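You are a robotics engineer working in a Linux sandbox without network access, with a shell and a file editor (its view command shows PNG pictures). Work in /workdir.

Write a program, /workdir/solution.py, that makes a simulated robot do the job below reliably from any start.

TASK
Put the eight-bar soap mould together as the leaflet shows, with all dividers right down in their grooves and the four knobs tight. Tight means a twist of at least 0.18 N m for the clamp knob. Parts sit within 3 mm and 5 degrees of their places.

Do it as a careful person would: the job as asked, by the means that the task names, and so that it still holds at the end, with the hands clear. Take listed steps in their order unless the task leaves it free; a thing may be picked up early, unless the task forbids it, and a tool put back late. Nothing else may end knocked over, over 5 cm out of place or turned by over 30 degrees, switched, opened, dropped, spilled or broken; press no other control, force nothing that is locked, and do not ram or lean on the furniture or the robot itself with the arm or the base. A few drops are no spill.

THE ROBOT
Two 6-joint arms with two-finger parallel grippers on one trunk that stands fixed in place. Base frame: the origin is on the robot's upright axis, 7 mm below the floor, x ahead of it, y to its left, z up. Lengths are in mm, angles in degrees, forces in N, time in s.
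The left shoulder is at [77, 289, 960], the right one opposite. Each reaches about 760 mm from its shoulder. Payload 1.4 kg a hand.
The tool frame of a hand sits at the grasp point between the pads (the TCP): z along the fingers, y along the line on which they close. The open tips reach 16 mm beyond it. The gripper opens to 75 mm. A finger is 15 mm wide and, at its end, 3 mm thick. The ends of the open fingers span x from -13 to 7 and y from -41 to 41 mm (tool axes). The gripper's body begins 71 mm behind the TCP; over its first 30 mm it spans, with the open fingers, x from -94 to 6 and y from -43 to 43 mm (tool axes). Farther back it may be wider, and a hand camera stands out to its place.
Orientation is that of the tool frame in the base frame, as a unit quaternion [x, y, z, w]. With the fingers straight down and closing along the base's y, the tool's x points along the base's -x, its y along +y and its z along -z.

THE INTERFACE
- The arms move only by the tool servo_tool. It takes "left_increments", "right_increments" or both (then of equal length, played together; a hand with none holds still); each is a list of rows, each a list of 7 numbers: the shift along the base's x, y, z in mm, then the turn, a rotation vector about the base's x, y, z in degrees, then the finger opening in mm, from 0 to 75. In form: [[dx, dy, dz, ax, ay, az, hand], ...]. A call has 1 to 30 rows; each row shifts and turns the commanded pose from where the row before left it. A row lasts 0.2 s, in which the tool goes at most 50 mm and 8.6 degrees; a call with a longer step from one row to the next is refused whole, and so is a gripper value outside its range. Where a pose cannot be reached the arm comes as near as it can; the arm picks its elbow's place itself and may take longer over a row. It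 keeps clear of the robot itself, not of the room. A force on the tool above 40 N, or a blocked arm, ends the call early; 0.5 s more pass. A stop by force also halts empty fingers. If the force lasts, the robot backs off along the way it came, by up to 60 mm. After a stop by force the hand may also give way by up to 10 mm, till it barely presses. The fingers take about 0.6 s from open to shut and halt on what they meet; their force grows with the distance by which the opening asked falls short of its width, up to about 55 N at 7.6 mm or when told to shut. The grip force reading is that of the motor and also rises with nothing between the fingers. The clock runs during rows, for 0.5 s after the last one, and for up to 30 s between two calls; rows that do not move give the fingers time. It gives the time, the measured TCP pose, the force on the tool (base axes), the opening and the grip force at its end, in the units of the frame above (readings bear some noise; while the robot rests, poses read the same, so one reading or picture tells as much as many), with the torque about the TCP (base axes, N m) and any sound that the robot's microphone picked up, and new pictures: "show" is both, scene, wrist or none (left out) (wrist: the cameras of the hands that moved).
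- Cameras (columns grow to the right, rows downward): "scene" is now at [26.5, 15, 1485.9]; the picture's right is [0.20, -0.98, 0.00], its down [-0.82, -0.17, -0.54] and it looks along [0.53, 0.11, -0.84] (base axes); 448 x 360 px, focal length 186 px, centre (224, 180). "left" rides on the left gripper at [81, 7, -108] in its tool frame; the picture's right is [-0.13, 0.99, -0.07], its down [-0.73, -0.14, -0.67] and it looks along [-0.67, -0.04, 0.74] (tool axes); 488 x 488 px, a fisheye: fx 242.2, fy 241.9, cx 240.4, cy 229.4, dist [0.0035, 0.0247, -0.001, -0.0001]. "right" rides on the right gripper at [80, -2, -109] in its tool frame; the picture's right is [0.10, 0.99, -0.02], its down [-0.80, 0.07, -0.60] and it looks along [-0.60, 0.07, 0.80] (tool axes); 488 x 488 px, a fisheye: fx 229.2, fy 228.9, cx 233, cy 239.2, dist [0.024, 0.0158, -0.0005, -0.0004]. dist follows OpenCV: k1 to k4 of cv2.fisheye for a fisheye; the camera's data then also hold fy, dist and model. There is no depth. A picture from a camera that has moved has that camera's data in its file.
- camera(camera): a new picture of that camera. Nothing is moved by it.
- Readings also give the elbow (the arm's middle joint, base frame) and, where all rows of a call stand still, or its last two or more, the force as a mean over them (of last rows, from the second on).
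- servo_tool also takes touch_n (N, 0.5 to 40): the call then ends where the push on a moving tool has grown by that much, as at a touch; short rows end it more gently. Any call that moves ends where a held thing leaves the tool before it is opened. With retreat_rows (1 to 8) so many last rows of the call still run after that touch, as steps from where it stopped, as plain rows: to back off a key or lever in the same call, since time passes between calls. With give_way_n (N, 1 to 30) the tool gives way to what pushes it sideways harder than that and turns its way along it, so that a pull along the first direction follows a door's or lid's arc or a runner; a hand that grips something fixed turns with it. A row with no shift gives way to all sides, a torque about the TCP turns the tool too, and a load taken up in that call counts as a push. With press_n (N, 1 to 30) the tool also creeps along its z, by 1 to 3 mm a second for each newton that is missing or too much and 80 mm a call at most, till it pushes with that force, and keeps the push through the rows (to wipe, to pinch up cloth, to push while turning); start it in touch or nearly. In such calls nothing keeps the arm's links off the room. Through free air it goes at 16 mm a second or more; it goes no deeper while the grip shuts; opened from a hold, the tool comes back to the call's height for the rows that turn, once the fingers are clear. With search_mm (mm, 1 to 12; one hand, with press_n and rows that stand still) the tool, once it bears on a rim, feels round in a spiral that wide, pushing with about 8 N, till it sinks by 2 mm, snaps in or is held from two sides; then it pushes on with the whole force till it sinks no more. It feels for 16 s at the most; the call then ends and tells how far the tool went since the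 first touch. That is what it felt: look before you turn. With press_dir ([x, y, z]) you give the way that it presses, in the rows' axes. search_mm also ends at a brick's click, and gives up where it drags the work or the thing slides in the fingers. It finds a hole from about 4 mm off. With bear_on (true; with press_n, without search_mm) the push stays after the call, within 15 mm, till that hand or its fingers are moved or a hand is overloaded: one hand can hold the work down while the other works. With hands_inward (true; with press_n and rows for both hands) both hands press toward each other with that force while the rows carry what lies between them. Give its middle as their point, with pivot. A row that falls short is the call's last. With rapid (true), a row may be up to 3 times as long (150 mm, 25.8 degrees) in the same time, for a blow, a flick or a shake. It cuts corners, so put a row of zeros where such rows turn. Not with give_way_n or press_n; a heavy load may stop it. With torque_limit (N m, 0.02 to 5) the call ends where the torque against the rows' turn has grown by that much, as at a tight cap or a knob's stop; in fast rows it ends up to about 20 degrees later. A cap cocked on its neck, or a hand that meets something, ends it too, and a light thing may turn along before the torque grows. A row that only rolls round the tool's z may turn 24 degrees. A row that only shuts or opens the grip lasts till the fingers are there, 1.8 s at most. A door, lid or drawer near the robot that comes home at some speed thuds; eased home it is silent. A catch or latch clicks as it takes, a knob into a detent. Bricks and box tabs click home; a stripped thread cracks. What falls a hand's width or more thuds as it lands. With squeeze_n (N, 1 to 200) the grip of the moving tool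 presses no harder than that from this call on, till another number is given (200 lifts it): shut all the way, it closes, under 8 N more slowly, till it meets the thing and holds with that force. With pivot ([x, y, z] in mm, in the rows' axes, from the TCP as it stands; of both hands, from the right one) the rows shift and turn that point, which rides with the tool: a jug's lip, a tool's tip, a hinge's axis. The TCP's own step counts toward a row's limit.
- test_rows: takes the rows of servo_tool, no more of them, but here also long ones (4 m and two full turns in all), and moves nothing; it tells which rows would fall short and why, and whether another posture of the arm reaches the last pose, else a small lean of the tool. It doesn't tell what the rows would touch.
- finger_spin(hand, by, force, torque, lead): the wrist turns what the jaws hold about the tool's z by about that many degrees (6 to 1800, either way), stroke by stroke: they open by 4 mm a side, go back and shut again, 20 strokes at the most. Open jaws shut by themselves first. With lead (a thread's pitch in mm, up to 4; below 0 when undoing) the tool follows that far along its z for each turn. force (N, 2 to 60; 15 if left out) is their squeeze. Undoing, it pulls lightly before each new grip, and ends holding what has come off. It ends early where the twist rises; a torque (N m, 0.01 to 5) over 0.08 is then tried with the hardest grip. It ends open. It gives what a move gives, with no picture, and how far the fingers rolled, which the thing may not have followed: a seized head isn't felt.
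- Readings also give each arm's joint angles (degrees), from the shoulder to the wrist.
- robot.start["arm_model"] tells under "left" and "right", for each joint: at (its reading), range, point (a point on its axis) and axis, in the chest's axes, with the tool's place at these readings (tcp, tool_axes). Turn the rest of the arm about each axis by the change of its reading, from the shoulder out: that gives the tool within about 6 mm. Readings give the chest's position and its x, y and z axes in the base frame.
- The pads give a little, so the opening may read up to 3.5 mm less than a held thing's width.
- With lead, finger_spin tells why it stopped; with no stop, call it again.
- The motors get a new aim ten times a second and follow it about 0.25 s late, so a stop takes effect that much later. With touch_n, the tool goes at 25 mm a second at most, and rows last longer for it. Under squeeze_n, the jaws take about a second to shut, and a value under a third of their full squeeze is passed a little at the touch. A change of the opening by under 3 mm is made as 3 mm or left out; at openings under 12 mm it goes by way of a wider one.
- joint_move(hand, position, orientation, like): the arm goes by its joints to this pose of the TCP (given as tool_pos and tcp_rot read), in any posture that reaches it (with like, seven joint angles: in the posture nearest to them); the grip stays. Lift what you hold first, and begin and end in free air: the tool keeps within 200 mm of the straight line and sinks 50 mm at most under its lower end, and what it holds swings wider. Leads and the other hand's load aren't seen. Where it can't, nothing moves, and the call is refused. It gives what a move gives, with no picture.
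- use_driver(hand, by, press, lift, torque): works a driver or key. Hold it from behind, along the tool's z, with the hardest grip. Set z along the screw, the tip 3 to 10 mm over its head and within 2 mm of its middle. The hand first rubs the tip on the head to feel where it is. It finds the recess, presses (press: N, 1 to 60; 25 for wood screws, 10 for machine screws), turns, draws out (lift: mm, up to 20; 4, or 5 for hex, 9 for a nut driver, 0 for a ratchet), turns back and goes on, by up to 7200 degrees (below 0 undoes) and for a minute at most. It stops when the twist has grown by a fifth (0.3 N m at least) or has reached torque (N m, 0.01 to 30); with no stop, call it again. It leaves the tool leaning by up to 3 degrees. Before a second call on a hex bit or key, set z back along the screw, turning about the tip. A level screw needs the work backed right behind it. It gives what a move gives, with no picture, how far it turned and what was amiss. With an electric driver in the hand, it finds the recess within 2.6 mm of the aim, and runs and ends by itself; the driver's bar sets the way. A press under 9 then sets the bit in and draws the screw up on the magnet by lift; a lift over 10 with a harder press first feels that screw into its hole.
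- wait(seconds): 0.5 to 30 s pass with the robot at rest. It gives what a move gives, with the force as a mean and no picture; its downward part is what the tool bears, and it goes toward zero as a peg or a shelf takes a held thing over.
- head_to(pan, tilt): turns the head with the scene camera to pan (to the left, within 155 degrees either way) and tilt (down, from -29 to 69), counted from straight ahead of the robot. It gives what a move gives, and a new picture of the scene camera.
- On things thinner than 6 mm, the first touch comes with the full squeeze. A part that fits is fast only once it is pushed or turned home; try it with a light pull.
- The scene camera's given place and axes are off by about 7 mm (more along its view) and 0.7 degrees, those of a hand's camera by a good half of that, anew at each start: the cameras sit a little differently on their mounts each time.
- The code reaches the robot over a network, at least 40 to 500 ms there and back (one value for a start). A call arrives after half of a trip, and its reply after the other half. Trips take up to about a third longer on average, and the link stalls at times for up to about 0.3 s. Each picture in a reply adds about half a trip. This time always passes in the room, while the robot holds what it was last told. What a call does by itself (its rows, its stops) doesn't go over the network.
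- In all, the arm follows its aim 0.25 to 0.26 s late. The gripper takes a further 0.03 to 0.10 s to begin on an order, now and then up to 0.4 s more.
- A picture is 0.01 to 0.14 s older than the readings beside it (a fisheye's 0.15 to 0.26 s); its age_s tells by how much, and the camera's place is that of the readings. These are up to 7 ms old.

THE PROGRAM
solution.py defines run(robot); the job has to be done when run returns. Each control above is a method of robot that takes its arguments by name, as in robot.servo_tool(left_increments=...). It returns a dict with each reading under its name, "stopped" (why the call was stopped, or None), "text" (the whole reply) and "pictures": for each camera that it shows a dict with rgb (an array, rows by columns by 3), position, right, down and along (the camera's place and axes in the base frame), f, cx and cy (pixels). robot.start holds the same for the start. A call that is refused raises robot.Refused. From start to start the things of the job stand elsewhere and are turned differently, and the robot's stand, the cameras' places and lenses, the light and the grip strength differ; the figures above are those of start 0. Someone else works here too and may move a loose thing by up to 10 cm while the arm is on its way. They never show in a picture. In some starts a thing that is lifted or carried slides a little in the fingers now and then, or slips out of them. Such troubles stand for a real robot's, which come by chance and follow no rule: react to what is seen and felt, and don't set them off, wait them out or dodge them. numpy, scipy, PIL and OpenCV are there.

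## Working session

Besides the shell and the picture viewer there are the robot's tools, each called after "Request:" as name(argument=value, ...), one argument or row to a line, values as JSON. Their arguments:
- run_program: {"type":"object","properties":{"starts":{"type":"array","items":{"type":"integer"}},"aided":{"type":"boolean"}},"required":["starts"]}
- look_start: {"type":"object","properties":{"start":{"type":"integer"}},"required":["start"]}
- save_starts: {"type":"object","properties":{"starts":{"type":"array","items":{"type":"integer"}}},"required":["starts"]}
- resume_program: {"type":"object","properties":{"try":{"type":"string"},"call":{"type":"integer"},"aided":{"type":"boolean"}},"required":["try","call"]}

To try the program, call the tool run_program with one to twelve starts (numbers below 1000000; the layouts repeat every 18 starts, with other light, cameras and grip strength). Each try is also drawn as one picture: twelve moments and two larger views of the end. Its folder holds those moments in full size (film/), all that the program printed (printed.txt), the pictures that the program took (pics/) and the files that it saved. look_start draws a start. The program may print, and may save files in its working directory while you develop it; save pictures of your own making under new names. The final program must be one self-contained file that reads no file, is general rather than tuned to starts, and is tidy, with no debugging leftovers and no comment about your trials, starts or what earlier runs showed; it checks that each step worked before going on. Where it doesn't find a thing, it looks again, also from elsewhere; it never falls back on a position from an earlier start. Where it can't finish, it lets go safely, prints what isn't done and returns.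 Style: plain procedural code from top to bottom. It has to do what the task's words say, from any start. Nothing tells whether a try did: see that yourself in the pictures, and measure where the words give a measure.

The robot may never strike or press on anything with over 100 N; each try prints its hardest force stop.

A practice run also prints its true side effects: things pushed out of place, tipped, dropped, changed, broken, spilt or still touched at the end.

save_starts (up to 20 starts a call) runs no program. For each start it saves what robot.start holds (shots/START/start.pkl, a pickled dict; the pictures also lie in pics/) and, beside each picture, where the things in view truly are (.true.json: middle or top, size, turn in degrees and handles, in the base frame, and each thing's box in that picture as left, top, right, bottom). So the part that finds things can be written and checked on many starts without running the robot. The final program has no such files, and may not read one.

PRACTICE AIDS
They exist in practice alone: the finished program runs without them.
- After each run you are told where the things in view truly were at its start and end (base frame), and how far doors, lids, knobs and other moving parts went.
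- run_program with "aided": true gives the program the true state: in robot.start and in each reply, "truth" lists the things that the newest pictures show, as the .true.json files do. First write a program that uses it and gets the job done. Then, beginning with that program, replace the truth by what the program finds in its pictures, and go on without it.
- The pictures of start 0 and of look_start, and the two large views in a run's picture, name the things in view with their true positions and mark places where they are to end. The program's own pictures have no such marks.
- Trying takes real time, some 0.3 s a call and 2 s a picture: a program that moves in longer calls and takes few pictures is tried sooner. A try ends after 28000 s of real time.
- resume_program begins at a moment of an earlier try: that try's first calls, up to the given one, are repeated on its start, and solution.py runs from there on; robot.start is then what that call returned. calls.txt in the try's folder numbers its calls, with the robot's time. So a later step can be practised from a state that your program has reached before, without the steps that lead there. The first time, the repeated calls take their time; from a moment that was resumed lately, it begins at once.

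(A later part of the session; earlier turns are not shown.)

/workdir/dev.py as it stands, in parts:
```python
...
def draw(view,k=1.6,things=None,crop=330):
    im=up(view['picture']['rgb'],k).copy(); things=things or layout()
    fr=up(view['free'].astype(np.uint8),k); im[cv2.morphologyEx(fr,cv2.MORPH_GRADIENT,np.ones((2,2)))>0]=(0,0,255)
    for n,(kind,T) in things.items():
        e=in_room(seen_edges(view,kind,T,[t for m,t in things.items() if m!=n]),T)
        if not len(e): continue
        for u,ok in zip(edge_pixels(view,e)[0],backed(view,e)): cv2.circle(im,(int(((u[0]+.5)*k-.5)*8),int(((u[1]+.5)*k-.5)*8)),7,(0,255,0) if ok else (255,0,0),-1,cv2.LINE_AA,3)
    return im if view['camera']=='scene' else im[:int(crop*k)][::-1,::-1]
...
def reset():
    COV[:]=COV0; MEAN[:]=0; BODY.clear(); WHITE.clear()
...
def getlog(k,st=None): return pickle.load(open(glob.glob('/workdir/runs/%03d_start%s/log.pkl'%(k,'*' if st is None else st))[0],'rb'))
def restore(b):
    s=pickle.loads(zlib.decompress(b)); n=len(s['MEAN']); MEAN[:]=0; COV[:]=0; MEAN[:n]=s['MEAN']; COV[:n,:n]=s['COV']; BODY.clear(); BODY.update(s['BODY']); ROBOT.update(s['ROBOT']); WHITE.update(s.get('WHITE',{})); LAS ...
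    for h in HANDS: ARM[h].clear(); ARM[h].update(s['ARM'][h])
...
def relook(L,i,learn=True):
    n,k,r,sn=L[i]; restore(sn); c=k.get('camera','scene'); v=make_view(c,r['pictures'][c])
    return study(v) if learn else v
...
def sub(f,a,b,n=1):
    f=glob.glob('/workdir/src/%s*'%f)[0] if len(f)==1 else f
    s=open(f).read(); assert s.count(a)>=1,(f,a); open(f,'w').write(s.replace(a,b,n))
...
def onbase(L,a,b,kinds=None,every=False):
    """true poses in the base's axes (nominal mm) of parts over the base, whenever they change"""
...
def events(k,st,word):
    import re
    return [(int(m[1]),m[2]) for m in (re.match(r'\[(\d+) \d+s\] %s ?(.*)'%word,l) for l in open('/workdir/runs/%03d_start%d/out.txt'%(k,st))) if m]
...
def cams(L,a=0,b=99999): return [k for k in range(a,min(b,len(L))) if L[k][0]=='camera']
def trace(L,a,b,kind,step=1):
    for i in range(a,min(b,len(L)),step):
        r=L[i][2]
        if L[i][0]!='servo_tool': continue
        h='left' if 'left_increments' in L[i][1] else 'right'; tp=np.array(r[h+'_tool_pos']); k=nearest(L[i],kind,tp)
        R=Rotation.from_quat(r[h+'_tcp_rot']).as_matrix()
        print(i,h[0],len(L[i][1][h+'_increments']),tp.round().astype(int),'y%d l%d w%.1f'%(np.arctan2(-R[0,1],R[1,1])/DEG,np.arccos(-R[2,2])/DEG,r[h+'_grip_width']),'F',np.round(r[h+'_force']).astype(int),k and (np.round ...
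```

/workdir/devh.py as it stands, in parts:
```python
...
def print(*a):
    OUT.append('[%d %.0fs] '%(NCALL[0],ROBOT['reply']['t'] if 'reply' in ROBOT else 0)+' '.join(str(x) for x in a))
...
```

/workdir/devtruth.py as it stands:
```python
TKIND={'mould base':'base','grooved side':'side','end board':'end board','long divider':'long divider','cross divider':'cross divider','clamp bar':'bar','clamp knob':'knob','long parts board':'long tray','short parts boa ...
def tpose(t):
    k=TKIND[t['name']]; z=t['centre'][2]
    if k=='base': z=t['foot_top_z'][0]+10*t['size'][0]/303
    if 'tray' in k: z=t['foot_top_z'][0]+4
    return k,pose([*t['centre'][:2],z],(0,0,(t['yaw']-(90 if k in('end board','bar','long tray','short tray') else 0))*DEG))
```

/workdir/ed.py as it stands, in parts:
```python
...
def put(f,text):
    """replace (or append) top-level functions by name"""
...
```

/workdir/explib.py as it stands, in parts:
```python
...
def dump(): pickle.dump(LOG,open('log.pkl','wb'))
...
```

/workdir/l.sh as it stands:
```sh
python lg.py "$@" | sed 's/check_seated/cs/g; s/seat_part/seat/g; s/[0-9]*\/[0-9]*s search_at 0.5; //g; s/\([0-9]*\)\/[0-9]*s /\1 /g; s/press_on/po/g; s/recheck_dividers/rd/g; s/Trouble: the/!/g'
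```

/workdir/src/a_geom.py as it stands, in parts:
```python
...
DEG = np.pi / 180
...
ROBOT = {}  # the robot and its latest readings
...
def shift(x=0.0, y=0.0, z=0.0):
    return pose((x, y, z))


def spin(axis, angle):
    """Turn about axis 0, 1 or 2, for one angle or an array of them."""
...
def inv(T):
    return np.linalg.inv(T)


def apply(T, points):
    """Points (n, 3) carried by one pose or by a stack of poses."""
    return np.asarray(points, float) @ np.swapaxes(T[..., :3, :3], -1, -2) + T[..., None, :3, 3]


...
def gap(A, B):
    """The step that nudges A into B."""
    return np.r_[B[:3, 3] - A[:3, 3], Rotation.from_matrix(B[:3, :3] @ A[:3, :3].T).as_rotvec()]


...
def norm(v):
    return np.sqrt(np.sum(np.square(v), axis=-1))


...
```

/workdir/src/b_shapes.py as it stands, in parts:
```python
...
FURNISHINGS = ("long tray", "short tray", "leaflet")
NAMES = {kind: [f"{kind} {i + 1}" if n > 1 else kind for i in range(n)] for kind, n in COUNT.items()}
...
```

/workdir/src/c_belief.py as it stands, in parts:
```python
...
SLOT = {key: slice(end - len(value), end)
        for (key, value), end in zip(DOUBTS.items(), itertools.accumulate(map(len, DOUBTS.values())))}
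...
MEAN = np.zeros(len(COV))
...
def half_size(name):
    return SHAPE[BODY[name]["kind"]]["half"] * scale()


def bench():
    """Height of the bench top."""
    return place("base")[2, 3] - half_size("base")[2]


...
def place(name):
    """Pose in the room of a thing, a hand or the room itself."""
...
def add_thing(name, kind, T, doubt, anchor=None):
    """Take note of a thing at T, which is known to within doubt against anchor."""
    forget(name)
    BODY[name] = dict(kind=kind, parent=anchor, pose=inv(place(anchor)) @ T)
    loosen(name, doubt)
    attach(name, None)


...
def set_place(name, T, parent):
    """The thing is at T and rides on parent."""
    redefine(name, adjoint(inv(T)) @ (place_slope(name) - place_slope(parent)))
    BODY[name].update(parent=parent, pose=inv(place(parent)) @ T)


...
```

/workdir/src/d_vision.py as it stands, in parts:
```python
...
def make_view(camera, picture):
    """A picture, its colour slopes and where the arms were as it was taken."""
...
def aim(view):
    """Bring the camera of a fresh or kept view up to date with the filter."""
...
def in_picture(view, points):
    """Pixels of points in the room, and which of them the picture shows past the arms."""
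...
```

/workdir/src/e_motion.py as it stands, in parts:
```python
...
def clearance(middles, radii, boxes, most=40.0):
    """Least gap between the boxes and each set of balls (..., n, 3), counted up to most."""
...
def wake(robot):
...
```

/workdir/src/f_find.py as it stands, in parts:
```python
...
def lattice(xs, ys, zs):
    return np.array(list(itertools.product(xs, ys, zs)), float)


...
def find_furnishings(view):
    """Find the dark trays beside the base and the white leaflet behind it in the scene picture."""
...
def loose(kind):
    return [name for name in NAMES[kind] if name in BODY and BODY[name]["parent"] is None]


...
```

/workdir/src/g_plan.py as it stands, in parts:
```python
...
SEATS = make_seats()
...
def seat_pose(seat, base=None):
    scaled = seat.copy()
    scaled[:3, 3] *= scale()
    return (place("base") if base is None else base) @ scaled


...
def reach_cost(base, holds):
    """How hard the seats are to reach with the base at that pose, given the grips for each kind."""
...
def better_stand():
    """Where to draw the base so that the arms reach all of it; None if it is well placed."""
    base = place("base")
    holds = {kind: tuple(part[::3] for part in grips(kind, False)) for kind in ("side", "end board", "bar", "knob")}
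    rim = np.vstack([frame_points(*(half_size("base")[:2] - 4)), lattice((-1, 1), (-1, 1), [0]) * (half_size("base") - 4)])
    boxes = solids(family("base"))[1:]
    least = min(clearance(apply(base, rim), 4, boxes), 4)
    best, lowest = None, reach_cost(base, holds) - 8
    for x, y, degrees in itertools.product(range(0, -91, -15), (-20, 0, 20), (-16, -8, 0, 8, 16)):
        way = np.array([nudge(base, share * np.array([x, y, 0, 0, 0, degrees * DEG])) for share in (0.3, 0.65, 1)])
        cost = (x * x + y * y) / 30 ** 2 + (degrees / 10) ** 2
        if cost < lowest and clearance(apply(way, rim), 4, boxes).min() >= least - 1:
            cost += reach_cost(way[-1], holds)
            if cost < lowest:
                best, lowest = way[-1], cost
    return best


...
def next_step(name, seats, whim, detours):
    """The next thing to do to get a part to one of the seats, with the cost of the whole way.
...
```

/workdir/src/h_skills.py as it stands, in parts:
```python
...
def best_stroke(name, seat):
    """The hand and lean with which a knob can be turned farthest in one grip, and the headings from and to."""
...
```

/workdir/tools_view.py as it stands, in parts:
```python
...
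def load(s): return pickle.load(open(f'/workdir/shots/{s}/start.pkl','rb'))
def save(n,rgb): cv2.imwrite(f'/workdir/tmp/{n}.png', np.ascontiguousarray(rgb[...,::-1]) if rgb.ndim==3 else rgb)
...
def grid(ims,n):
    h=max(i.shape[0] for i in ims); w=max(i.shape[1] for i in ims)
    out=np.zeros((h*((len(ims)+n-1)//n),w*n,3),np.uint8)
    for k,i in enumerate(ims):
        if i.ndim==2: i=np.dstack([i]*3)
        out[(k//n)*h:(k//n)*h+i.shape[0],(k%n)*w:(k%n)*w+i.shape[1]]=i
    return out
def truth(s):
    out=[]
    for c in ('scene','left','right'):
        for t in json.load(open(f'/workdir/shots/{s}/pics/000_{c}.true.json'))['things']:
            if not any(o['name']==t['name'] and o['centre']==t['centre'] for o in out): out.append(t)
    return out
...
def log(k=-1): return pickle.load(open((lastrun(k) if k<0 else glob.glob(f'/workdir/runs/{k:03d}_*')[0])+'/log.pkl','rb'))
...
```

```bash
cd /workdir && df -h . | tail -1; du -sh runs; sed -n '/^def picture_pose/,/^def hidden/p' src/d_vision.py; sed -n '/^def look_from/,/^def straight_edges/p;/^def views_of/,$p' src/f_find.py
```

```text
/dev/vda        252G  8.9G   73G  11% /
6.3G	runs
def picture_pose(picture):
    axes = np.c_[picture["right"], picture["down"], picture["along"]]
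    return pose(picture["position"], Rotation.from_matrix(axes).as_rotvec())


def make_view(camera, picture):
    """A picture, its colour slopes and where the arms were as it was taken."""
    smooth = cv2.GaussianBlur(np.asarray(picture["rgb"], np.float32), (0, 0), 0.6)
    view = dict(camera=camera, picture=picture, smooth=smooth, slot=SLOT[camera, "mount"], backing={},
                slopes=[cv2.Scharr(smooth, cv2.CV_32F, *order) / 32 for order in ((1, 0), (0, 1))])
    if camera not in HANDS:
        view["given"] = picture_pose(picture)
    aim(view)
    free = np.zeros(smooth.shape[:2], np.uint8)
    free[3:-3, 3:-3] = 1
    for hand in HANDS:
        middles, radii = arm_balls(hand)
        local = apply(inv(view["pose"]), middles)
        ahead = (local[:, 2] > 0.1 * norm(local)) & (norm(local) > radii + 25)
        local, radii = local[ahead], radii[ahead] * 1.25 + (1.5 if hand == camera else 8)
        sizes = picture["f"] * radii / np.sqrt(local[:, 2] * norm(local))
        for pixel, size in zip(project(view, local), sizes):
            cv2.circle(free, tuple(int(u) for u in pixel), int(size + 2), 0, -1)
    view["free"] = free > 0
    view["glare"] = cv2.dilate(np.float32(smooth[..., 1] > 251), np.ones((7, 7)))
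    return view


def aim(view):
    """Bring the camera of a fresh or kept view up to date with the filter."""
    camera = view["camera"]
    given = view["given"] if "given" in view else tool(camera) @ ARM[camera]["mount"]
    error = MEAN[view["slot"]]
    view["pose"] = given @ pose(error[:3], error[3:])
    picture, lens = view["picture"], MEAN[SLOT[camera, "lens"]]
    view["centre"] = np.float32(lens[:2] + (picture["cx"], picture["cy"]))
    view["focal"] = np.float32((1 + lens[2]) * np.array([picture["f"], picture.get("fy", picture["f"])]))


def view_slope(view):
    slope = place_slope(None if "given" in view else view["camera"])
    slope[:, view["slot"]] = adjoint(view["pose"])
    return slope


def keep(view, number):
    """Give a fresh view a slot in the filter, so that it stays of use when the arm has moved on."""
    redefine(("kept view", number), adjoint(inv(view["pose"])) @ view_slope(view))
    view.update(given=view["pose"], slot=SLOT["kept view", number])
    return view


def project(view, local):
    """Pixels of points that are given in the camera's axes."""
    x, y, z = local[..., 0], local[..., 1], local[..., 2]
    if view["picture"].get("model") == "fisheye":
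        k1, k2, k3, k4 = map(float, view["picture"]["dist"])
        radius = np.sqrt(x * x + y * y) + 1e-6
        angle = np.arctan2(radius, z)
        square = angle * angle
        factor = angle * (1 + square * (k1 + square * (k2 + square * (k3 + square * k4)))) / radius
    else:
        factor = 1 / np.maximum(z, 1)
    return np.stack([x * factor, y * factor], -1) * view["focal"] + view["centre"]


def in_picture(view, points):
    """Pixels of points in the room, and which of them the picture shows past the arms."""
    local = apply(inv(view["pose"]), points)
    pixels = project(view, local)
    rows, columns = view["free"].shape
    free = view["free"][pixels[..., 1].clip(0, rows - 1).astype(int), pixels[..., 0].clip(0, columns - 1).astype(int)]
    return pixels, free & (local[..., 2] > 0.5 * norm(local))


def hidden(eye, points, kind, T):
def look_from(hand, target, offset, twist=0.0):
    """Look at target from about that offset, with the hand twisted by about that much against its arm."""
    spread = np.linspace(0, 1.5, 1500)
    eyes = target + offset + RNG.normal(size=(len(spread), 3)) * 120 * spread[:, None]
    out = eyes - ARM[hand]["root"]
    slips = RNG.normal(size=len(spread)) * spread
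    yaws = np.arctan2(out[:, 1], out[:, 0]) + twist + slips
    z = unit(target - eyes)
    y = unit(np.cross(np.c_[np.cos(yaws), np.sin(yaws), 0 * yaws], z))
    poses = np.tile(np.eye(4), (len(spread), 1, 1))
    poses[:, :3] = np.stack([np.cross(y, z), y, z, eyes], -1)
    poses = poses @ spin(1, (16 + RNG.normal(size=len(spread)) * 3 * spread) * DEG) @ pose(-ARM[hand]["mount"][:3, 3])
    q, room = reach(hand, poses)
    able = (room > 6 * DEG) & (z[:, 2] < -0.45) & (norm(eyes - target) > 0.7 * norm(offset))
    q = q[able][np.argsort((norm(eyes - target - offset) + 60 * np.abs(slips))[able])]
    for first in range(0, len(q), 30):
        clear = first + np.flatnonzero(path_clearance(hand, q[first:first + 30]) > 22)
        if len(clear):
            if not load_of(hand):
                ARM[hand]["opening"] = 75.0
            travel(hand, q[clear[0]])
            return look(hand)
    raise Trouble("the arm finds no place to look from")


def lattice(xs, ys, zs):
    return np.array(list(itertools.product(xs, ys, zs)), float)


def frame_points(x, y, z=0.0):
    """Points along the four sides of a level rectangle with that corner."""
    steps = np.linspace(-0.85, 0.85, 6)
    return np.vstack([lattice(steps * x, (-y, y), [z]), lattice((-x, x), steps * y, [z])])


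def best_stance(view, shade, inner, outer, low, high):
    """The level pose between low and high (x, y, z, heading) at which inner points outshine outer ones most often."""
    draws = RNG.uniform(low, high, (12000, 4))
    for age in range(6):
        poses = spin(2, draws[:, 3])
        poses[:, :3, 3] = draws[:, :3]
        pixels, shown = in_picture(view, apply(poses, np.vstack([inner, outer])))
        inside, outside = np.split(cv2.remap(shade, np.float32(pixels), None, cv2.INTER_LINEAR), 2, 1)
        merit = np.mean((inside - outside) / (np.abs(inside - outside) + 0.15) * shown[:, :len(inner)], 1)
        best = np.argsort(-merit)[:60]
        draws = np.repeat(draws[best], 30, 0)
        draws = np.clip(draws + RNG.normal(size=draws.shape) * [12, 12, 0, 0.1] * 0.55 ** age, low, high)
    return poses[best[0]], merit[best[0]]


def shades(view):
    """How white and how dark each pixel is."""
    red, _, blue = cv2.split(np.log(view["smooth"] + 20))
    return 2 * blue - red, -red - blue


def find_base(view):
    """Find the base by its white liner in the scene picture."""
    T, merit = best_stance(view, shades(view)[0], np.vstack([frame_points(92, 67, 10), frame_points(50, 35, 10)]),
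                           np.vstack([frame_points(123, 94, 10), frame_points(133, 96, 10)]),
                           (200, -350, 750, 0), (700, 450, 750, np.pi))
    if merit > 0.6:
        add_thing("base", "base", T, [14, 14, 15, 0.05, 0.05, 3])
    return merit > 0.6


def find_furnishings(view):
    """Find the dark trays beside the base and the white leaflet behind it in the scene picture."""
    white, dark = shades(view)
    x, y, z = *place("base")[:2, 3], bench()
    for name, side in (("long tray", 1), ("short tray", -1)):
        half, (near, far) = SHAPE[name]["half"] * scale(), sorted((y + side * 200, y + side * 500))
        T, _ = best_stance(view, dark, frame_points(*half[:2] - 9, 2 * half[2]), frame_points(*half[:2] + 10),
                           (x - 220, near, z, -0.7), (x + 220, far, z, 0.7))
        add_thing(name, name, shift(z=half[2]) @ T, [7, 7, 0.3, 0.03, 0.03, 2.5], "base")
    wide, _, high = SHAPE["leaflet"]["half"]
    sheet = shift(z=high * np.cos(LEAFLET_LEAN)) @ spin(0, -LEAFLET_LEAN)
    inner, outer = (apply(sheet @ spin(0, np.pi / 2), frame_points(wide + d, high + d)) for d in (-12, 12))
    T, _ = best_stance(view, white, inner, outer, (x + 120, y - 300, z, -2.3), (x + 450, y + 300, z, -0.8))
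    add_thing("leaflet", "leaflet", T @ sheet, [0] * 6)


def straight_edges(view, around):
def views_of(hand, target, stances):
    """Kept views of target from each offset and twist (degrees), which are mirrored for the right hand."""
    views = []
    for x, y, z, twist in stances:
        try:
            view = look_from(hand, target, np.array([x, y * SIGN[hand], z]), twist * DEG * SIGN[hand])
        except Trouble:
            continue
        views.append(keep(view, len(views)))
    return views


def seat_on_level(name):
    """A knob that stands upright stands on one of the known levels."""
    T, height = place(name), half_size(name)[2]
    foot = levels()[np.argmin(np.abs(levels() + height - T[2, 3]))]
    if tilt("knob", T) < 6 * DEG and abs(foot + height - T[2, 3]) < 3:
        assume(name, shift(z=foot + height - T[2, 3]) @ levelled("knob", T), "base", [np.inf, np.inf, 0.4, 1, 1, np.inf])


def search_at(around, kinds, wild):
    """Look closely at a part of the bench, drop what is no longer there and note the missing parts of these kinds."""
    hand = nearer_hand(around)
    park(OTHER[hand])
    target = np.r_[around[:2], bench() + 30]
    views = views_of(hand, target, [(-60, 0, 250, -70), (-70, -70, 290, 0), (-70, 70, 290, 0), (20, 50, 260, -15)])
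    if len(views) < 3:
        return
    for view in views:
        aim(view)
    for name in [name for kind in SEATS for name in loose(kind)]:
        shown = sum(view["backing"].get(name, (0, 0))[1] > 25 for view in views)
        if shown > 2 and norm(place(name)[:3, 3] - target) < 180 and not any(shows(view, name) for view in views):
            kinds = [*kinds, BODY[name]["kind"]]
            lose(name)
    before = set(BODY)
    find_parts(views, target, sorted(set(kinds)), wild)
    for name in set(NAMES["knob"]) & set(BODY) - before:
        seat_on_level(name)
    for name in FURNISHINGS[:2]:
        if norm(place(name)[:3, 3] - target) < 120:
            others = list(layout(FURNISHINGS).values())
            fits = [place(name)] + [polish(views, name, place(name), [12, 12, 0, 0, 0, 3]) for _ in range(2)]
            set_place(name, max(fits, key=lambda T: evidence(views, name, T, others)), None)


def loose(kind):
    return [name for name in NAMES[kind] if name in BODY and BODY[name]["parent"] is None]


def lose(name):
    """Note that a part is not where it was thought to be."""
    LAST_SEEN[BODY[name]["kind"]] = place(name)[:2, 3]
    forget(name)


def search_for(kind):
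    """Look for a part of a kind, first where one was last seen and then all over the bench."""
    count, first = len(missing(kind)), LAST_SEEN[kind]
    spots = lattice((280, 430, 570), place("base")[1, 3] + np.arange(-510, 511, 170), [0])[:, :2]
    for spot in [first, first + RNG.normal(size=2) * 30, *spots[np.argsort(norm(spots - first))]]:
        search_at(spot, [kind], 0.5)
        if len(missing(kind)) < count:
            return
    raise Trouble(f"no {kind} is to be seen")


def find_base_again():
    """Find the base, with all that is on it, after it has been moved."""
    hand = nearer_hand(place("base")[:3, 3])
    park(OTHER[hand])
    for doubt in (12, 40, 50, 60):
        loosen("base", [doubt, doubt, 0.3, 0.03, 0.03, doubt / 4])
        if all(shows(look_from(hand, place("base")[:3, 3], RNG.normal(size=3) * 25 + (-70, y, 310)), "base")
               for y in (-50, 50)):
            return
    raise Trouble("the base is not to be seen")


def nearer_hand(point):
    return "left" if point[1] > 0 else "right"


def learn_arm(hand):
    """Learn an arm's errors from three views of the base; they count only if all three fit."""
    stances = np.array([(-80, 60, 300, 0), (-30, 0, 270, -50), (-130, 130, 240, 50)], float)
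    mean, cov = MEAN.copy(), COV.copy()
    park(OTHER[hand])
    for least in (0.7, 0.67, 0.64, 0.6, 0.56):
        views = views_of(hand, place("base")[:3, 3], stances)
        if sum(view["backing"].get("base", [0])[0] > least for view in views) == len(stances):
            return learn_white(views)
        MEAN[:], COV[:] = mean, cov
        stances = np.roll(stances, 1, 0) + RNG.normal(size=stances.shape) * 12
    raise Trouble("the base is not to be seen")


def survey():
    """Find everything on the bench, and learn each arm's errors from views of the base."""
    for hand in HANDS:
        park(hand, 35 * DEG)
    for pan, dip in ((8, 56), (25, 50), (-12, 50)):
        order("head_to", pan=pan, tilt=dip)
        scene = snapshot_of("scene")
        if find_base(scene):
            break
    else:
        raise Trouble("the base is not to be seen")
    find_furnishings(scene)
    for hand in HANDS[::-1]:
        learn_arm(hand)
    match(scene, ["base"], "base", 0.4)
    find_furnishings(scene)
    for tray, kinds in (("long tray", ["side", "long divider", "bar"]), ("short tray", ["end board", "cross divider", "knob"])):
        spot = place(tray)[:2, 3] - (15, 0)
        LAST_SEEN.update({kind: spot - (130 * (kind == "knob"), 0) for kind in kinds})
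        search_at(spot, kinds, 0.15)
```

```bash
cd /workdir && cat ed.py | head -30 && python - <<'E'
from ed import *
put('f','''
def find_bench_edge(view):
    """Find the bench's near edge in the scene picture: the longest and strongest straight edge before the base."""
    base, lengths = place("base"), lattice([0], np.arange(-400, 401, 16), [0])
    turns, distances, _ = lattice(np.arange(-30, 30.1, 0.5) * DEG, np.arange(100, 400, 2), [0]).T
    lines = shift(*base[:2, 3], bench()) @ spin(2, turns)
    lines[:, :3, 3] -= lines[:, :3, 0] * distances[:, None]
    corners = np.vstack([apply(place(name), lattice((-1, 1), (-1, 1), [0]) * half_size(name))
                         for name in ("base", *FURNISHINGS[:2])])
    lines = lines[apply(inv(lines), corners)[..., 0].min(1) > 0]
    (outer, _), (inner, shown) = (in_picture(view, apply(lines, lengths + (x, 0, 0))) for x in (-9, 7))
    outside, inside = (np.log(cv2.remap(view["smooth"], np.float32(p), None, cv2.INTER_LINEAR) + 20) for p in (outer, inner))
    step = (inside - outside).clip(-0.5, 0.5) * shown[..., None]
    return lines[norm(step.mean(1)).argmax()]
''')
E
python - <<'E'
from dev import *
class R: pass
ims=[]
for st in range(18):
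    reset(); R.start=load(st); wake(R); T=truth(st); used=set()
    MEAN[SLOT['scale']]=T[0]['size'][0]/303-1
    for t in T:
        k,P=tpose(t); n=[n for n in NAMES[k] if n not in used][0]; used.add(n)
        if k!='leaflet': add_thing(n,k,P,[0]*6)
    v=make_view('scene',R.start['pictures']['scene']); E=find_bench_edge(v); b=place('base')[:3,3]
    X,Y=np.meshgrid(np.arange(760,100,-3.),b[1]+np.arange(540,-540,-3.),indexing='ij')
    px,_=in_picture(v,np.stack([X,Y,0*X+bench()],-1)); im=cv2.remap(v['picture']['rgb'],np.float32(px),None,cv2.INTER_LINEAR).copy()
    f=lambda p:(int((b[1]+540-p[1])/3),int((760-p[0])/3))
    for y in range(-500,501,40): cv2.circle(im,f(apply(E,[(0,y,0)])[0]),1,(255,0,0),-1)
    c=lambda n:apply(inv(E)@place(n),lattice((-1,1),(-1,1),[0])*half_size(n))[:,0].min()
    cv2.putText(im,'%d b%d l%d s%d'%(st,c('base'),c('long tray'),c('short tray')),(3,14),0,.5,(255,255,0)); ims.append(im)
save('a',grid(ims,4))
E
```

```text
import glob
def sub(f,a,b,n=1):
    f=glob.glob('/workdir/src/%s*'%f)[0] if len(f)==1 else f
    s=open(f).read(); assert s.count(a)>=1,(f,a); open(f,'w').write(s.replace(a,b,n))
def put(f,text):
    """replace (or append) top-level functions by name"""
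    import re
    f=glob.glob('/workdir/src/%s*'%f)[0]; s=open(f).read().rstrip('\n')+'\n\n\n'; last=None
    for blk in text.strip('\n').split('\n\n\n'):
        m=re.match(r'def (\w+)\(',blk); k=s.find('\ndef %s('%m.group(1)) if m else -1
        if k>=0: e=s.find('\n\n\n',k+1); s=s[:k+1]+blk+s[e:]; last=k+1+len(blk)+3
        else:
            p=len(s) if last is None else last; s=s[:p]+blk+'\n\n\n'+s[p:]; last=p+len(blk)+3
    open(f,'w').write(s.rstrip('\n')+'\n')
def drop(f,*names):
    f=glob.glob('/workdir/src/%s*'%f)[0]; s=open(f).read().rstrip('\n')+'\n\n\n'
    for n in names:
        k=s.index('\ndef %s('%n); e=s.find('\n\n\n',k+1); s=s[:k+1]+s[e+3:]
    open(f,'w').write(s.rstrip('\n')+'\n')Traceback (most recent call last):
  File "<stdin>", line 10, in <module>
  File "/workdir/src/f_find.py", line 476, in find_bench_edge
    corners = np.vstack([apply(place(name), lattice((-1, 1), (-1, 1), [0]) * half_size(name))
                               ~~~~~^^^^^^
  File "/workdir/src/c_belief.py", line 88, in place
    return place(BODY[name]["parent"]) @ BODY[name]["pose"] @ pose(step[:3], step[3:])
                 ~~~~^^^^^^
KeyError: 'short tray'
```

View /workdir/tmp/a.png

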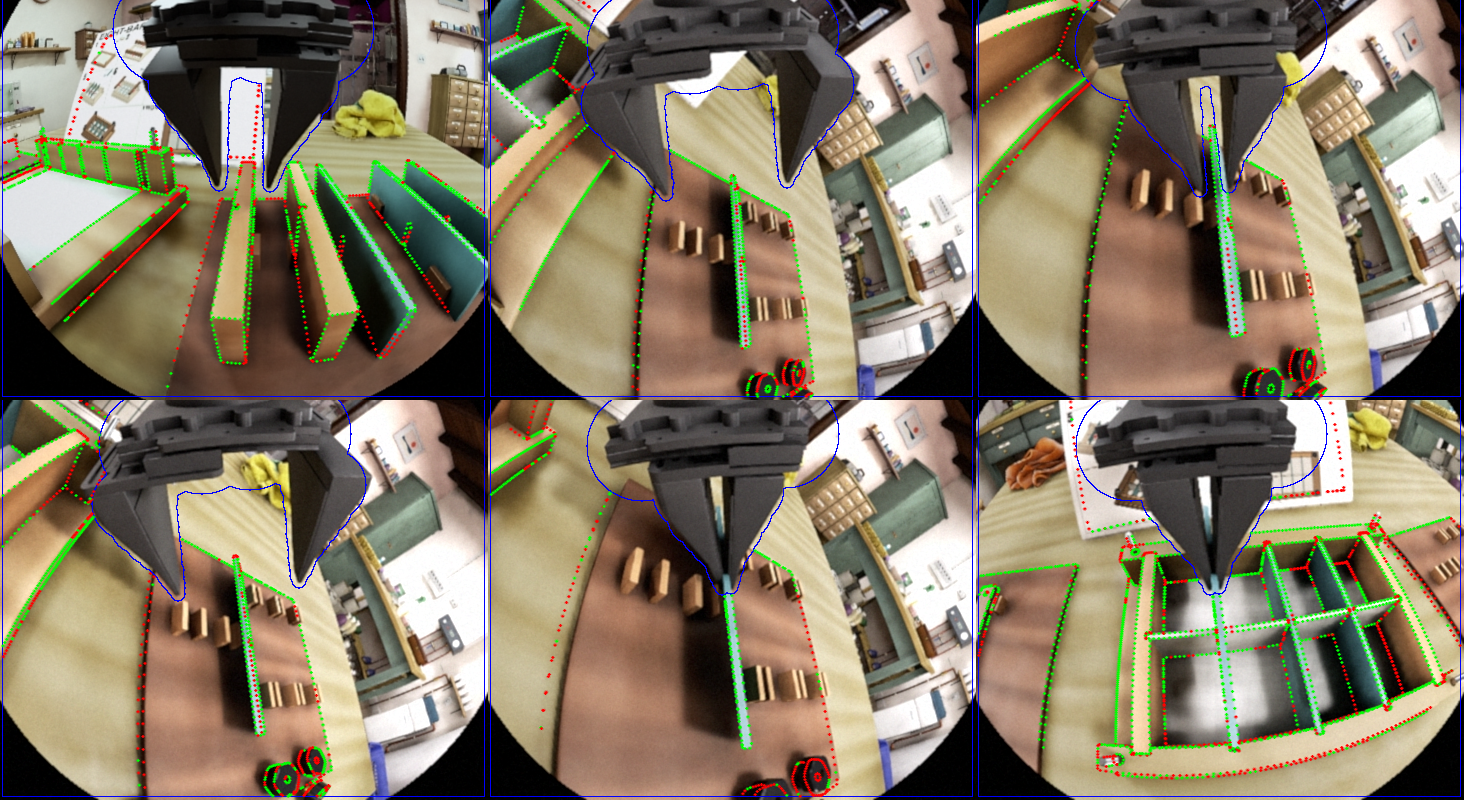

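```bash
cd /workdir && cat > t_edge.py <<'E'
from dev import *
ims=[]; S={}
for k,st in [(15,0),(14,1),(14,2),(14,3),(14,4),(15,5),(14,6),(15,7),(15,8),(14,9),(15,10),(15,12),(15,13),(15,14),(15,15),(15,16),(15,17)]:
    L=getlog(k,st); i=min(e[0] for e in events(k,st,'take')+events(k,st,'draw_base')); j=cams(L,i+1)[0]
    sc=[e for e in L[:i] if e[1].get('camera')=='scene'][-1]
    S[st]=(L[0][2],L[j][3],sc[2]['pictures']['scene'],sc[3])
pickle.dump(S,open('tmp/surveys.pkl','wb'))
E
python t_edge.py; cat > t_edge.py <<'E'
from dev import *
ims=[]
for st,(start,snap_,pic,sn0) in pickle.load(open('tmp/surveys.pkl','rb')).items():
    restore(sn0); v=make_view('scene',pic); restore(snap_); aim(v); E=find_bench_edge(v); b=place('base')[:3,3]
    X,Y=np.meshgrid(np.arange(700,130,-3.),b[1]+np.arange(540,-540,-3.),indexing='ij')
    px,_=in_picture(v,np.stack([X,Y,0*X+bench()],-1)); im=cv2.remap(v['picture']['rgb'],np.float32(px),None,cv2.INTER_LINEAR).copy()
    f=lambda p:(int((b[1]+540-p[1])/3),int((700-p[0])/3))
    for y in range(-500,501,40): cv2.circle(im,f(apply(E,[(0,y,0)])[0]),1,(255,0,0),-1)
    c=lambda n:apply(inv(E)@place(n),lattice((-1,1),(-1,1),[0])*half_size(n))[:,0].min()
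    cv2.putText(im,'%d b%d l%d s%d'%(st,c('base'),c('long tray'),c('short tray')),(3,14),0,.5,(255,0,0),2); ims.append(im)
save('a',grid(ims,4))
E
python t_edge.py
```

```text
(no output)
```

View /workdir/tmp/a.png

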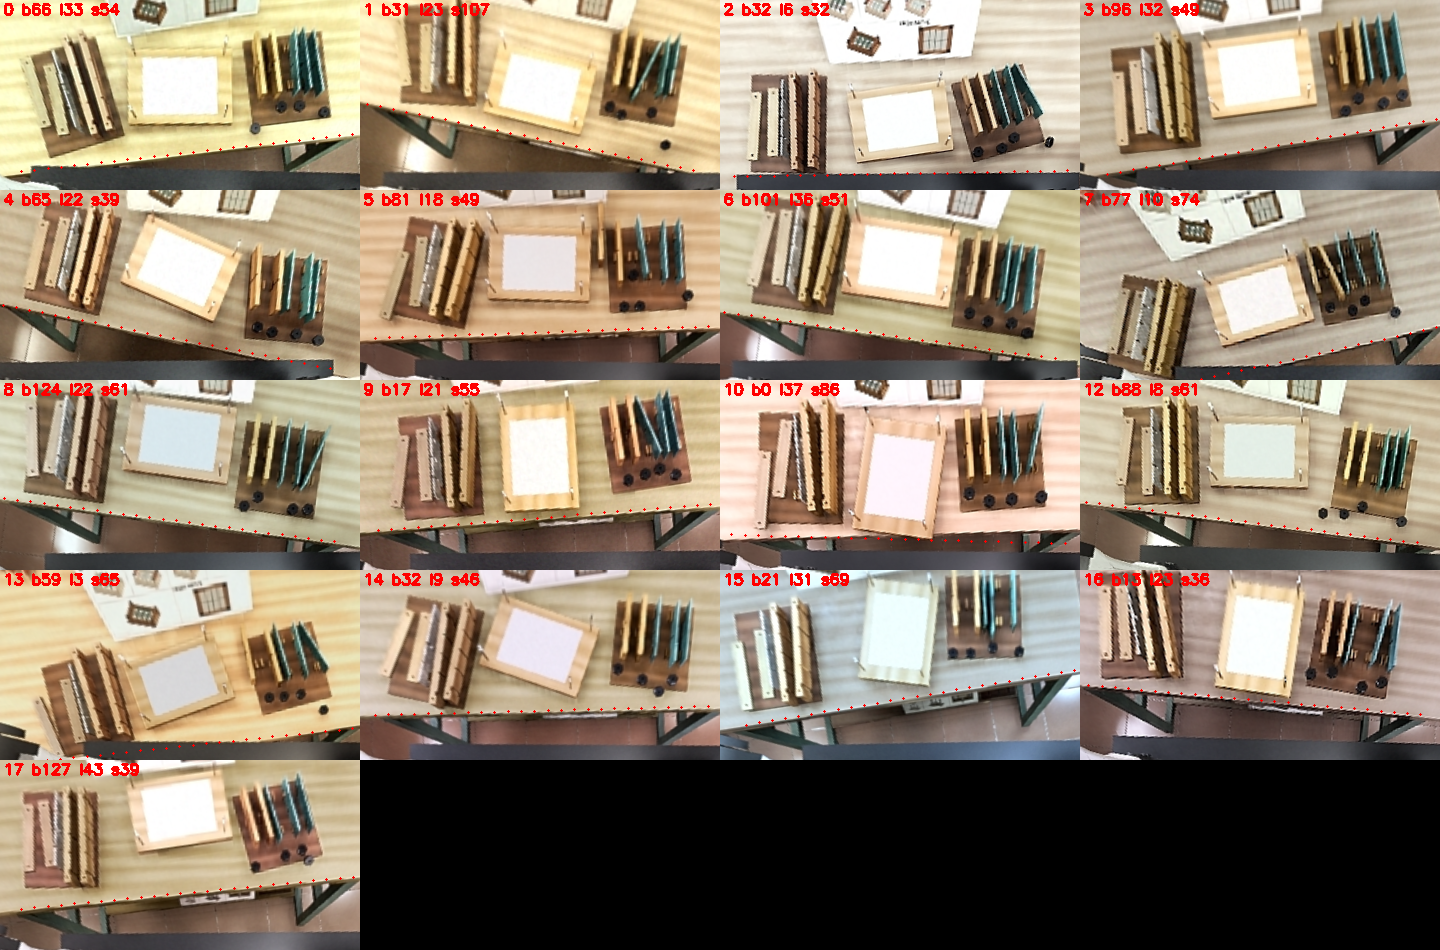

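```bash
cd /workdir && python - <<'E'
from ed import *
sub('f',"""    find_furnishings(scene)
    for tray,""","""    find_furnishings(scene)
    ROBOT["bench edge"] = find_bench_edge(scene)
    for tray,""")
sub('f',"for x in (-9, 7))","for x in (-5, 10))")
sub('g','''    best, lowest = None, reach_cost(base, holds) - 8
    for x, y, degrees in itertools.product(range(0, -91, -15), (-20, 0, 20), (-16, -8, 0, 8, 16)):''','''    best, lowest = None, reach_cost(base, holds) - 8
    for x, y, degrees in itertools.product(range(0, -81, -10), (-20, 0, 20), (-16, -8, 0, 8, 16)):''')
sub('g','''        if cost < lowest and clearance(apply(way, rim), 4, boxes).min() >= least - 1:''','''        on_bench = apply(inv(ROBOT["bench edge"]) @ way[-1], rim)[:, 0].min() > 0
        if cost < lowest and on_bench and clearance(apply(way, rim), 4, boxes).min() >= least - 1:''')
E
cat > t_plan.py <<'E'
from dev import *
S=pickle.load(open('tmp/surveys.pkl','rb'))
for st in map(int,sys.argv[1:]):
    start,snap_,pic,sn0=S[st]; restore(sn0); v=make_view('scene',pic); restore(snap_); aim(v); ROBOT['bench edge']=find_bench_edge(v)
    t0=time.time(); B=better_stand(); o=[str(place('base')[:2,3].round())]
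    if B is not None: o.append(str(np.round(gap(place('base'),B)[[0,1,5]]/[1,1,DEG]))); set_place('base',B,None)
    for kind,seats in SEATS.items():
        seats=list(seats)
        while loose(kind):
            S_={n:next_step(n,seats,0,False) for n in loose(kind)}
            if min(s['cost'] for s in S_.values())>6: S_={n:next_step(n,seats,0,True) for n in loose(kind)}
            n=min(S_,key=lambda n:S_[n]['cost']); s=S_[n]; g=s['grip']
            o.append('%s%s%.0f'%(s['hand'][0].upper(),s['then']['do'][0],s['cost']))
            i=int(np.argmin([norm((seat_pose(x)-s['then']['spot'])[:3,3]) for x in seats])); seat=seats.pop(i)
            set_place(n,seat_pose(seat),'base')
            if kind=='knob':
                try: h,l,a,b=best_stroke(n,seat); o[-1]+='/%d,%d'%(l/DEG,(a-b)/DEG)
                except Trouble: o[-1]+='/NONE'
        o.append('|')
    print(st,' '.join(o),'%.0fs'%(time.time()-t0),flush=True)
E
(python t_plan.py 15 9 1 2 3 4 5 6 > tmp/p1.txt &  python t_plan.py 16 10 14 17 0 7 8 12 13 > tmp/p2.txt; wait); cat tmp/p1.txt tmp/p2.txt
```

```text
15 [505. 218.] [-50.  20.  16.] Ls0 Lr6 | Ls0 Lr5 | Ls0 | Ls1 Ls1 Rs1 | Ls0 Ls0 | Ls0/0,239 Ls0/0,234 Ls0/10,222 Ls0/29,126 | 6s
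9 [459. 128.] [-20.  20.   0.] Ls0 Ls0 | Ls3 Rr5 | Ls0 | Rs0 Rs1 Rs2 | Ls0 Ls0 | Rs0/0,234 Ls0/0,234 Ls0/35,120 Rr5/10,221 | 5s
1 [427.  40.] Ls0 Ls2 | Rs0 Rr5 | Ls0 | Rs0 Rs0 Rs1 | Ls0 Ls0 | Rs0/0,234 Rs0/0,228 Ls0/10,222 Rs0/0,234 | 5s
2 [331.  23.] Ls0 Lr5 | Rs0 Rr5 | Ls0 | Rs0 Rs0 Rs0 | Ls0 Ls0 | Rs0/0,228 Rs0/0,204 Rs0/29,90 | 6s
3 [471. 141.] [-40.  20.   0.] Ls0 Ls4 | Rs0 Rr5 | Ls0 | Rs0 Rs1 Rs2 | Ls0 Ls0 | Rs0/0,228 Ls0/0,222 Rs0/35,138 Lsinf/0,234 | 6s
4 [458. -60.] [-30.  20.   8.] Ls2 Lr5 | Rs0 Rs5 | Ls0 | Rs0 Rs0 Rs0 | Ls0 Ls0 | Rs0/0,234 Rs0/0,234 Rs0/0,234 Rs1/29,132 | 6s
5 [471. 144.] [-30.  20.   0.] Ls0 Ls0 | Rs0 Ls0 | Ls0 | Rs0 Rs1 Rp7 | Ls0 Ls0 | Rs0/0,234 Ls0/0,239 Ls0/5,228 Ls0/29,144 | 5s
6 [478.  13.] [-40.   0.   0.] Lr5 Lr8 | Rs0 Rr5 | Ls0 | Rs0 Rs0 Rs0 | Ls0 Ls0 | Rs0/0,234 Rs0/5,228 Rs0/0,234 Rr5/20,156 | 11s
16 [485.  71.] [  0.   0. -16.] Ls0 Lr5 | Ls1 Rs1 | Ls0 | Rs0 Rs0 Rs1 | Ls0 Lr6 | Ls0/0,234 Rs0/0,234 Rs0/29,120 Ls3/40,66 | 6s
10 [398. 149.] Ls0 Ls0 | Ls0 Rs2 | Ls0 | Rs0 Rs0 Rs1 | Ls0 Ls0 | Ls0/0,240 Rs0/0,180 Ls0/10,216 Ls0/25,132 | 4s
14 [463. 130.] Ls0 Lr8 | Rs0 Rr5 | Ls0 | Rs1 Rp7 Rp7 | Ls0 Ls0 | Rs0/0,234 Ls0/0,234 Ls0/25,150 Ls0/25,131 | 7s
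17 [538. 158.] [-60.  20.  -8.] Ls0 Ls1 | Rs0 Rr6 | Ls0 | Rs1 Rp7 Rp7 | Ls0 Ls0 | Ls0/0,234 Ls0/10,222 Ls2/0,234 Ls1/35,126 | 6s
0 [432.  57.] Ls1 Lr5 | Rs0 Rr5 | Ls0 | Rs0 Rs0 Rs0 | Ls0 Ls0 | Rs0/0,234 Rs0/14,167 Ls0/5,222 Rs0/0,234 | 6s
7 [363. 249.] Ls0 Ls0 | Ls0 Ls0 | Ls0 | Ls0 Ls0 Ls1 | Ls0 Ls0 | Ls0/0,228 Ls0/0,234 Ls0/0,228 Ls0/0,222 | 4s
8 [514. 113.] [-70.   0.   0.] Ls0 Ls1 | Rs0 Rr5 | Ls0 | Rs0 Rs1 Rp7 | Ls0 Ls0 | Ls0/0,234 Ls0/0,234 Rs0/29,144 Ls0/10,221 | 6s
12 [477. 146.] [-40.  20.   0.] Ls0 Ls0 | Rs0 Rr5 | Ls0 | Rs1 Rs1 Rp7 | Ls0 Ls0 | Ls0/0,234 Ls0/0,234 Ls0/0,228 Ls0/25,138 | 6s
13 [361. 223.] Ls0 Ls1 | Ls0 Ls3 | Ls0 | Ls0 Rs1 Rp10 | Ls0 Ls0 | Ls0/0,228 Ls0/0,234 Ls0/0,234 | 3s
```

```bash
cd /workdir && ./l.sh 15 14 90 150; ./l.sh 15 14 1030 1200; ./l.sh 15 15 170 240;  ./l.sh 15 15 380 430; ./l.sh 15 12 270 300; python - <<'E'
from dev import *
L=getlog(15,14)
trace(L,103,110,'side');print()
trace(L,1050,1066,'knob');print()
L=getlog(15,15)
onbase(L,180,220,['end board'])
trace(L,385,404,'bar')
E
```

```text
; 98 seat r S2; 108 ! arm does not reach that far; 112 rest r S2; 121 take S2 r; 131 seat r S2; 141 ! arm does not reach that far; 145 rest r S2
; 1036 rd 1.0; 1036 take K3 r; 1046 seat r K3; 1057 tighten K3; 1065 ! K3 is not in its seat; 1067 search_for knob; 1108 take K3 l; 1119 inspect_load l; 1119 put_away l; 1125 ! K3 does not sit in the fingers as it should; 1127 search_for knob; 1136 !re is no way to get a Kto its seat; 1138 search_for knob; 1147 take K3 l; 1151 ! Kis not where it was; 1153 search_for knob; 1171 take K3 l; 1175 ! Kis not where it was; 1177 search_for knob; 1187 take K3 l; 1190 real 4366 cpu 185
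; 175 cs E2; 176 take E1 l; 186 seat l E1; 210 cs E1; 217 ! E1 is not in its seat; 219 search_for end board; 227 take E1 l; 237 seat l E1
; 380 cs X3; 384 take B1 l; 395 inspect_load l; 398 put_away l; 404 ! B1 does not sit in the fingers as it should; 406 search_for bar; 414 take B2 l; 423 seat l B2
; 275 take X1 r; 280 ! Xis not where it was; 284 search_for cross divider; 292 take X2 r
103 r 11 [548  90 872] y71 l42 w17.3 F [-1 -1 -1] ([547, 104, 848], 72, 1)
105 r 11 [554  89 870] y70 l42 w17.3 F [-1 -1 -1] ([551, 106, 846], 72, 0)
106 r 11 [550  89 872] y70 l41 w17.3 F [3 2 0] ([546, 104, 848], 72, 1)
107 r 11 [552  88 874] y71 l41 w17.3 F [ 6  4 -1] ([546, 105, 850], 72, 0)

1050 r 11 [515  -3 859] y12 l25 w29.2 F [-4 -3 -1] ([514, -15, 839], -140, 2)
1052 r 30 [516  -1 849] y12 l26 w29.2 F [0 0 0] ([515, -14, 829], -139, 2)
1054 r 2 [517  -1 853] y12 l26 w29.2 F [ 0 -1  0] ([515, -13, 833], -139, 2)
1055 r 2 [517  -1 854] y12 l26 w38.9 F [-2 -2 -1] ([514, -13, 827], -138, 0)
1056 r 8 [518  -1 911] y13 l25 w38.9 F [2 1 0] ([514, -13, 827], -138, 0)
1057 r 2 [517  -1 911] y13 l25 w74.9 F [-4 -4 -1] ([514, -13, 827], -138, 0)
1058 r 6 [512  -6 879] y33 l28 w74.9 F [4 4 0] ([514, -13, 827], -138, 0)
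1060 r 5 [484   6 950] y31 l23 w74.9 F [-2 -2 -1] ([514, -13, 827], -138, 0)
1062 r 5 [495  25 922] y36 l26 w74.9 F [0 0 1] ([514, -13, 827], -138, 0)
1064 r 4 [468  24 932] y38 l28 w74.9 F [1 0 0] ([514, -13, 827], -138, 0)

#188(15) E[-115 4 102 y0 t4] | #189(4) E[-112 3 66 y0 t1] | #191(5) E[-111 2 49 y0 t1] | #192(11) E[-111 1 45 y0 t1] | #194(11) E[-111 1 54 y0 t1] | #195(30) E[-116 5 44 y0 t2] | #197(30) E[-114 5 35 y0 t9] | #199(20) E[-113 3 23 y0 t16] | 

385 l 9 [488 397 889] y-2 l9 w74.8 F [-5  0  0] ([471, 622, 761], 96, 0)
386 l 9 [421 605 854] y7 l2 w74.8 F [-3 -3  0] ([471, 622, 761], 96, 0)
388 l 7 [422 623 802] y7 l2 w46.9 F [-2 -2  1] ([471, 622, 761], 96, 0)
390 l 11 [421 621 797] y6 l2 w46.9 F [6 4 0] ([471, 622, 761], 96, 0)
391 l 7 [420 621 777] y6 l2 w46.9 F [0 0 1] ([471, 622, 761], 96, 0)
392 l 11 [419 621 777] y7 l2 w46.9 F [ 1  1 -1] ([471, 622, 761], 96, 0)
393 l 8 [420 622 780] y7 l2 w29.9 F [1 1 0] ([471, 622, 762], 96, 0)
394 l 11 [423 623 845] y7 l3 w29.9 F [-2 -2 -1] ([474, 624, 827], 96, 1)
396 r 29 [ 352  222 1044] y132 l56 w74.8 F [-1 -2  0] ([474, 624, 827], 96, 1)
398 r 29 [ 236 -463  992] y-31 l8 w74.8 F [ 1 -1  1] ([474, 624, 827], 96, 1)
399 l 4 [418 622 845] y6 l1 w29.9 F [-4 -4 -1] ([470, 622, 827], 96, 2)
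400 l 15 [417 623 779] y7 l1 w29.9 F [2 3 4] ([468, 622, 761], 97, 2)
401 l 2 [417 623 778] y7 l1 w29.9 F [-2 -1  2] ([468, 622, 761], 97, 2)
402 l 2 [417 623 778] y7 l1 w39.8 F [1 0 1] ([468, 622, 761], 97, 0)
403 l 8 [418 622 834] y7 l1 w39.8 F [-1 -2  0] ([468, 622, 761], 97, 0)
```

```bash
cd /workdir && sed -n '/^def read_arm_build/,$p' src/a_geom.py | grep -n "limits\|room" ; ./l.sh 15 15 193 212 lm | sed 's/ \(ba[e12]\|si[12]\|en2\|lor\|kn[0-9]\|cr[0-9]\):[^ ]*//g'; ./l.sh 15 14 1053 1110 lem | sed 's/ \(ba[e12]\|si[12]\|en[12]\|lor\|cr[0-9]\):[^ ]*//g' | cut -c1-300 | head -24; python - <<'E'
from dev import *
L=getlog(15,14); ims=[]
for i in (1059,1061,1063):
    v=relook(L,i); ims.append(draw(v,1.0,crop=400))
L=getlog(15,15)
for i in (198,200,395):
    v=relook(L,i); ims.append(draw(v,1.0,crop=400))
save('a',grid(ims,3))
E
```

```text
13:    limits = (np.array(model["range"])[JOINTS] - ZERO[:, None]) * DEG
15:    limits[2, 0] = max(limits[2, 0], stretched + 16 * DEG)
16:    ARM[hand].update(root=root, links=links, limits=limits)
34:    """Joint angles for tool poses, and the room left to the nearest limit (below 0: out of reach)."""
54:    return q, joint_room(hand, q) - np.maximum(cosine - 1, 0)
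57:def joint_room(hand, q):
58:    limits = ARM[hand]["limits"]
59:    return np.minimum(q - limits[:, 0], limits[:, 1] - q).min(-1)

    #193 l en1:0.85/100 held [11.8 0.2 17.6 0.1 -40. 0.3] w10.8 f
    #196 l en1:0.84/99 held [11.8 0.1 17.6 0. -40.7 0.2] w10.8 m[4.1 4.3] [43.8 39.8] f
    #198 l en1:0.53/86 held [12.3 0.1 17.7 0.1 -41.5 0.1] w10.8 m[3.9 3.6] [32.9 28.6] f
    #200 l en1:0.36/77 held [12.3 0.1 17.8 0.1 -41.5 0.1] w10.8 m[0.7 0.5] [17.1 14.9] f
    #202 l en1:0.55/66 held [12.9 0. 17.3 -0.1 -43. 0.1] w10.8 m[0.6 0.9] [19.2 14.1] f
    #204 l en1:0.41/70 held [12.9 0. 17.3 -0.1 -43. 0.1] w10.8 m[0.9 0.1] [15.1 16.2] f
    #206 l en1:0.42/69 held [12.9 0. 17.3 -0.1 -43. 0.1] w10.8
210 cs E1
    #211 l en1:0.49/100

    #1053 r kn3:0.72/46 held [1.5 -0.1 11.7 -0. -22.3 0.4] w29.2 m[1.5 1.5] [9.1 9.1]
1057 tighten K3
    #1059 r kn3:0.27/73
    #1061 r kn1:0.85/72 kn3:0.33/75
    #1063 r kn3:0.40/72
    #1065 r kn1:0.83/72 kn3:0.41/71
1065 ! K3 is not in its seat
1067 search_for knob
1067 search_at 0.5
    #1069 r
    #1071 r kn1:0.73/74
    #1073 r kn1:0.86/73
    #1075 r | K3 0.36 [640.8 193.6 763.3] 92 122 | K3 0.30 [639.4 191.8 764.4] 72 124
1075 search_at 0.5
    #1077 r
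    #1079 r kn1:0.82/73
    #1081 r kn1:0.90/73
    #1083 r | K3 0.37 [409. 96.2 814.4] -12 115
1083 search_at 0.5
    #1085 r kn1:0.70/69
    #1087 r
    #1089 r kn1:0.90/70
    #1091 r | K3 0.45 [351.5 221.3 746.8] 74 61
```

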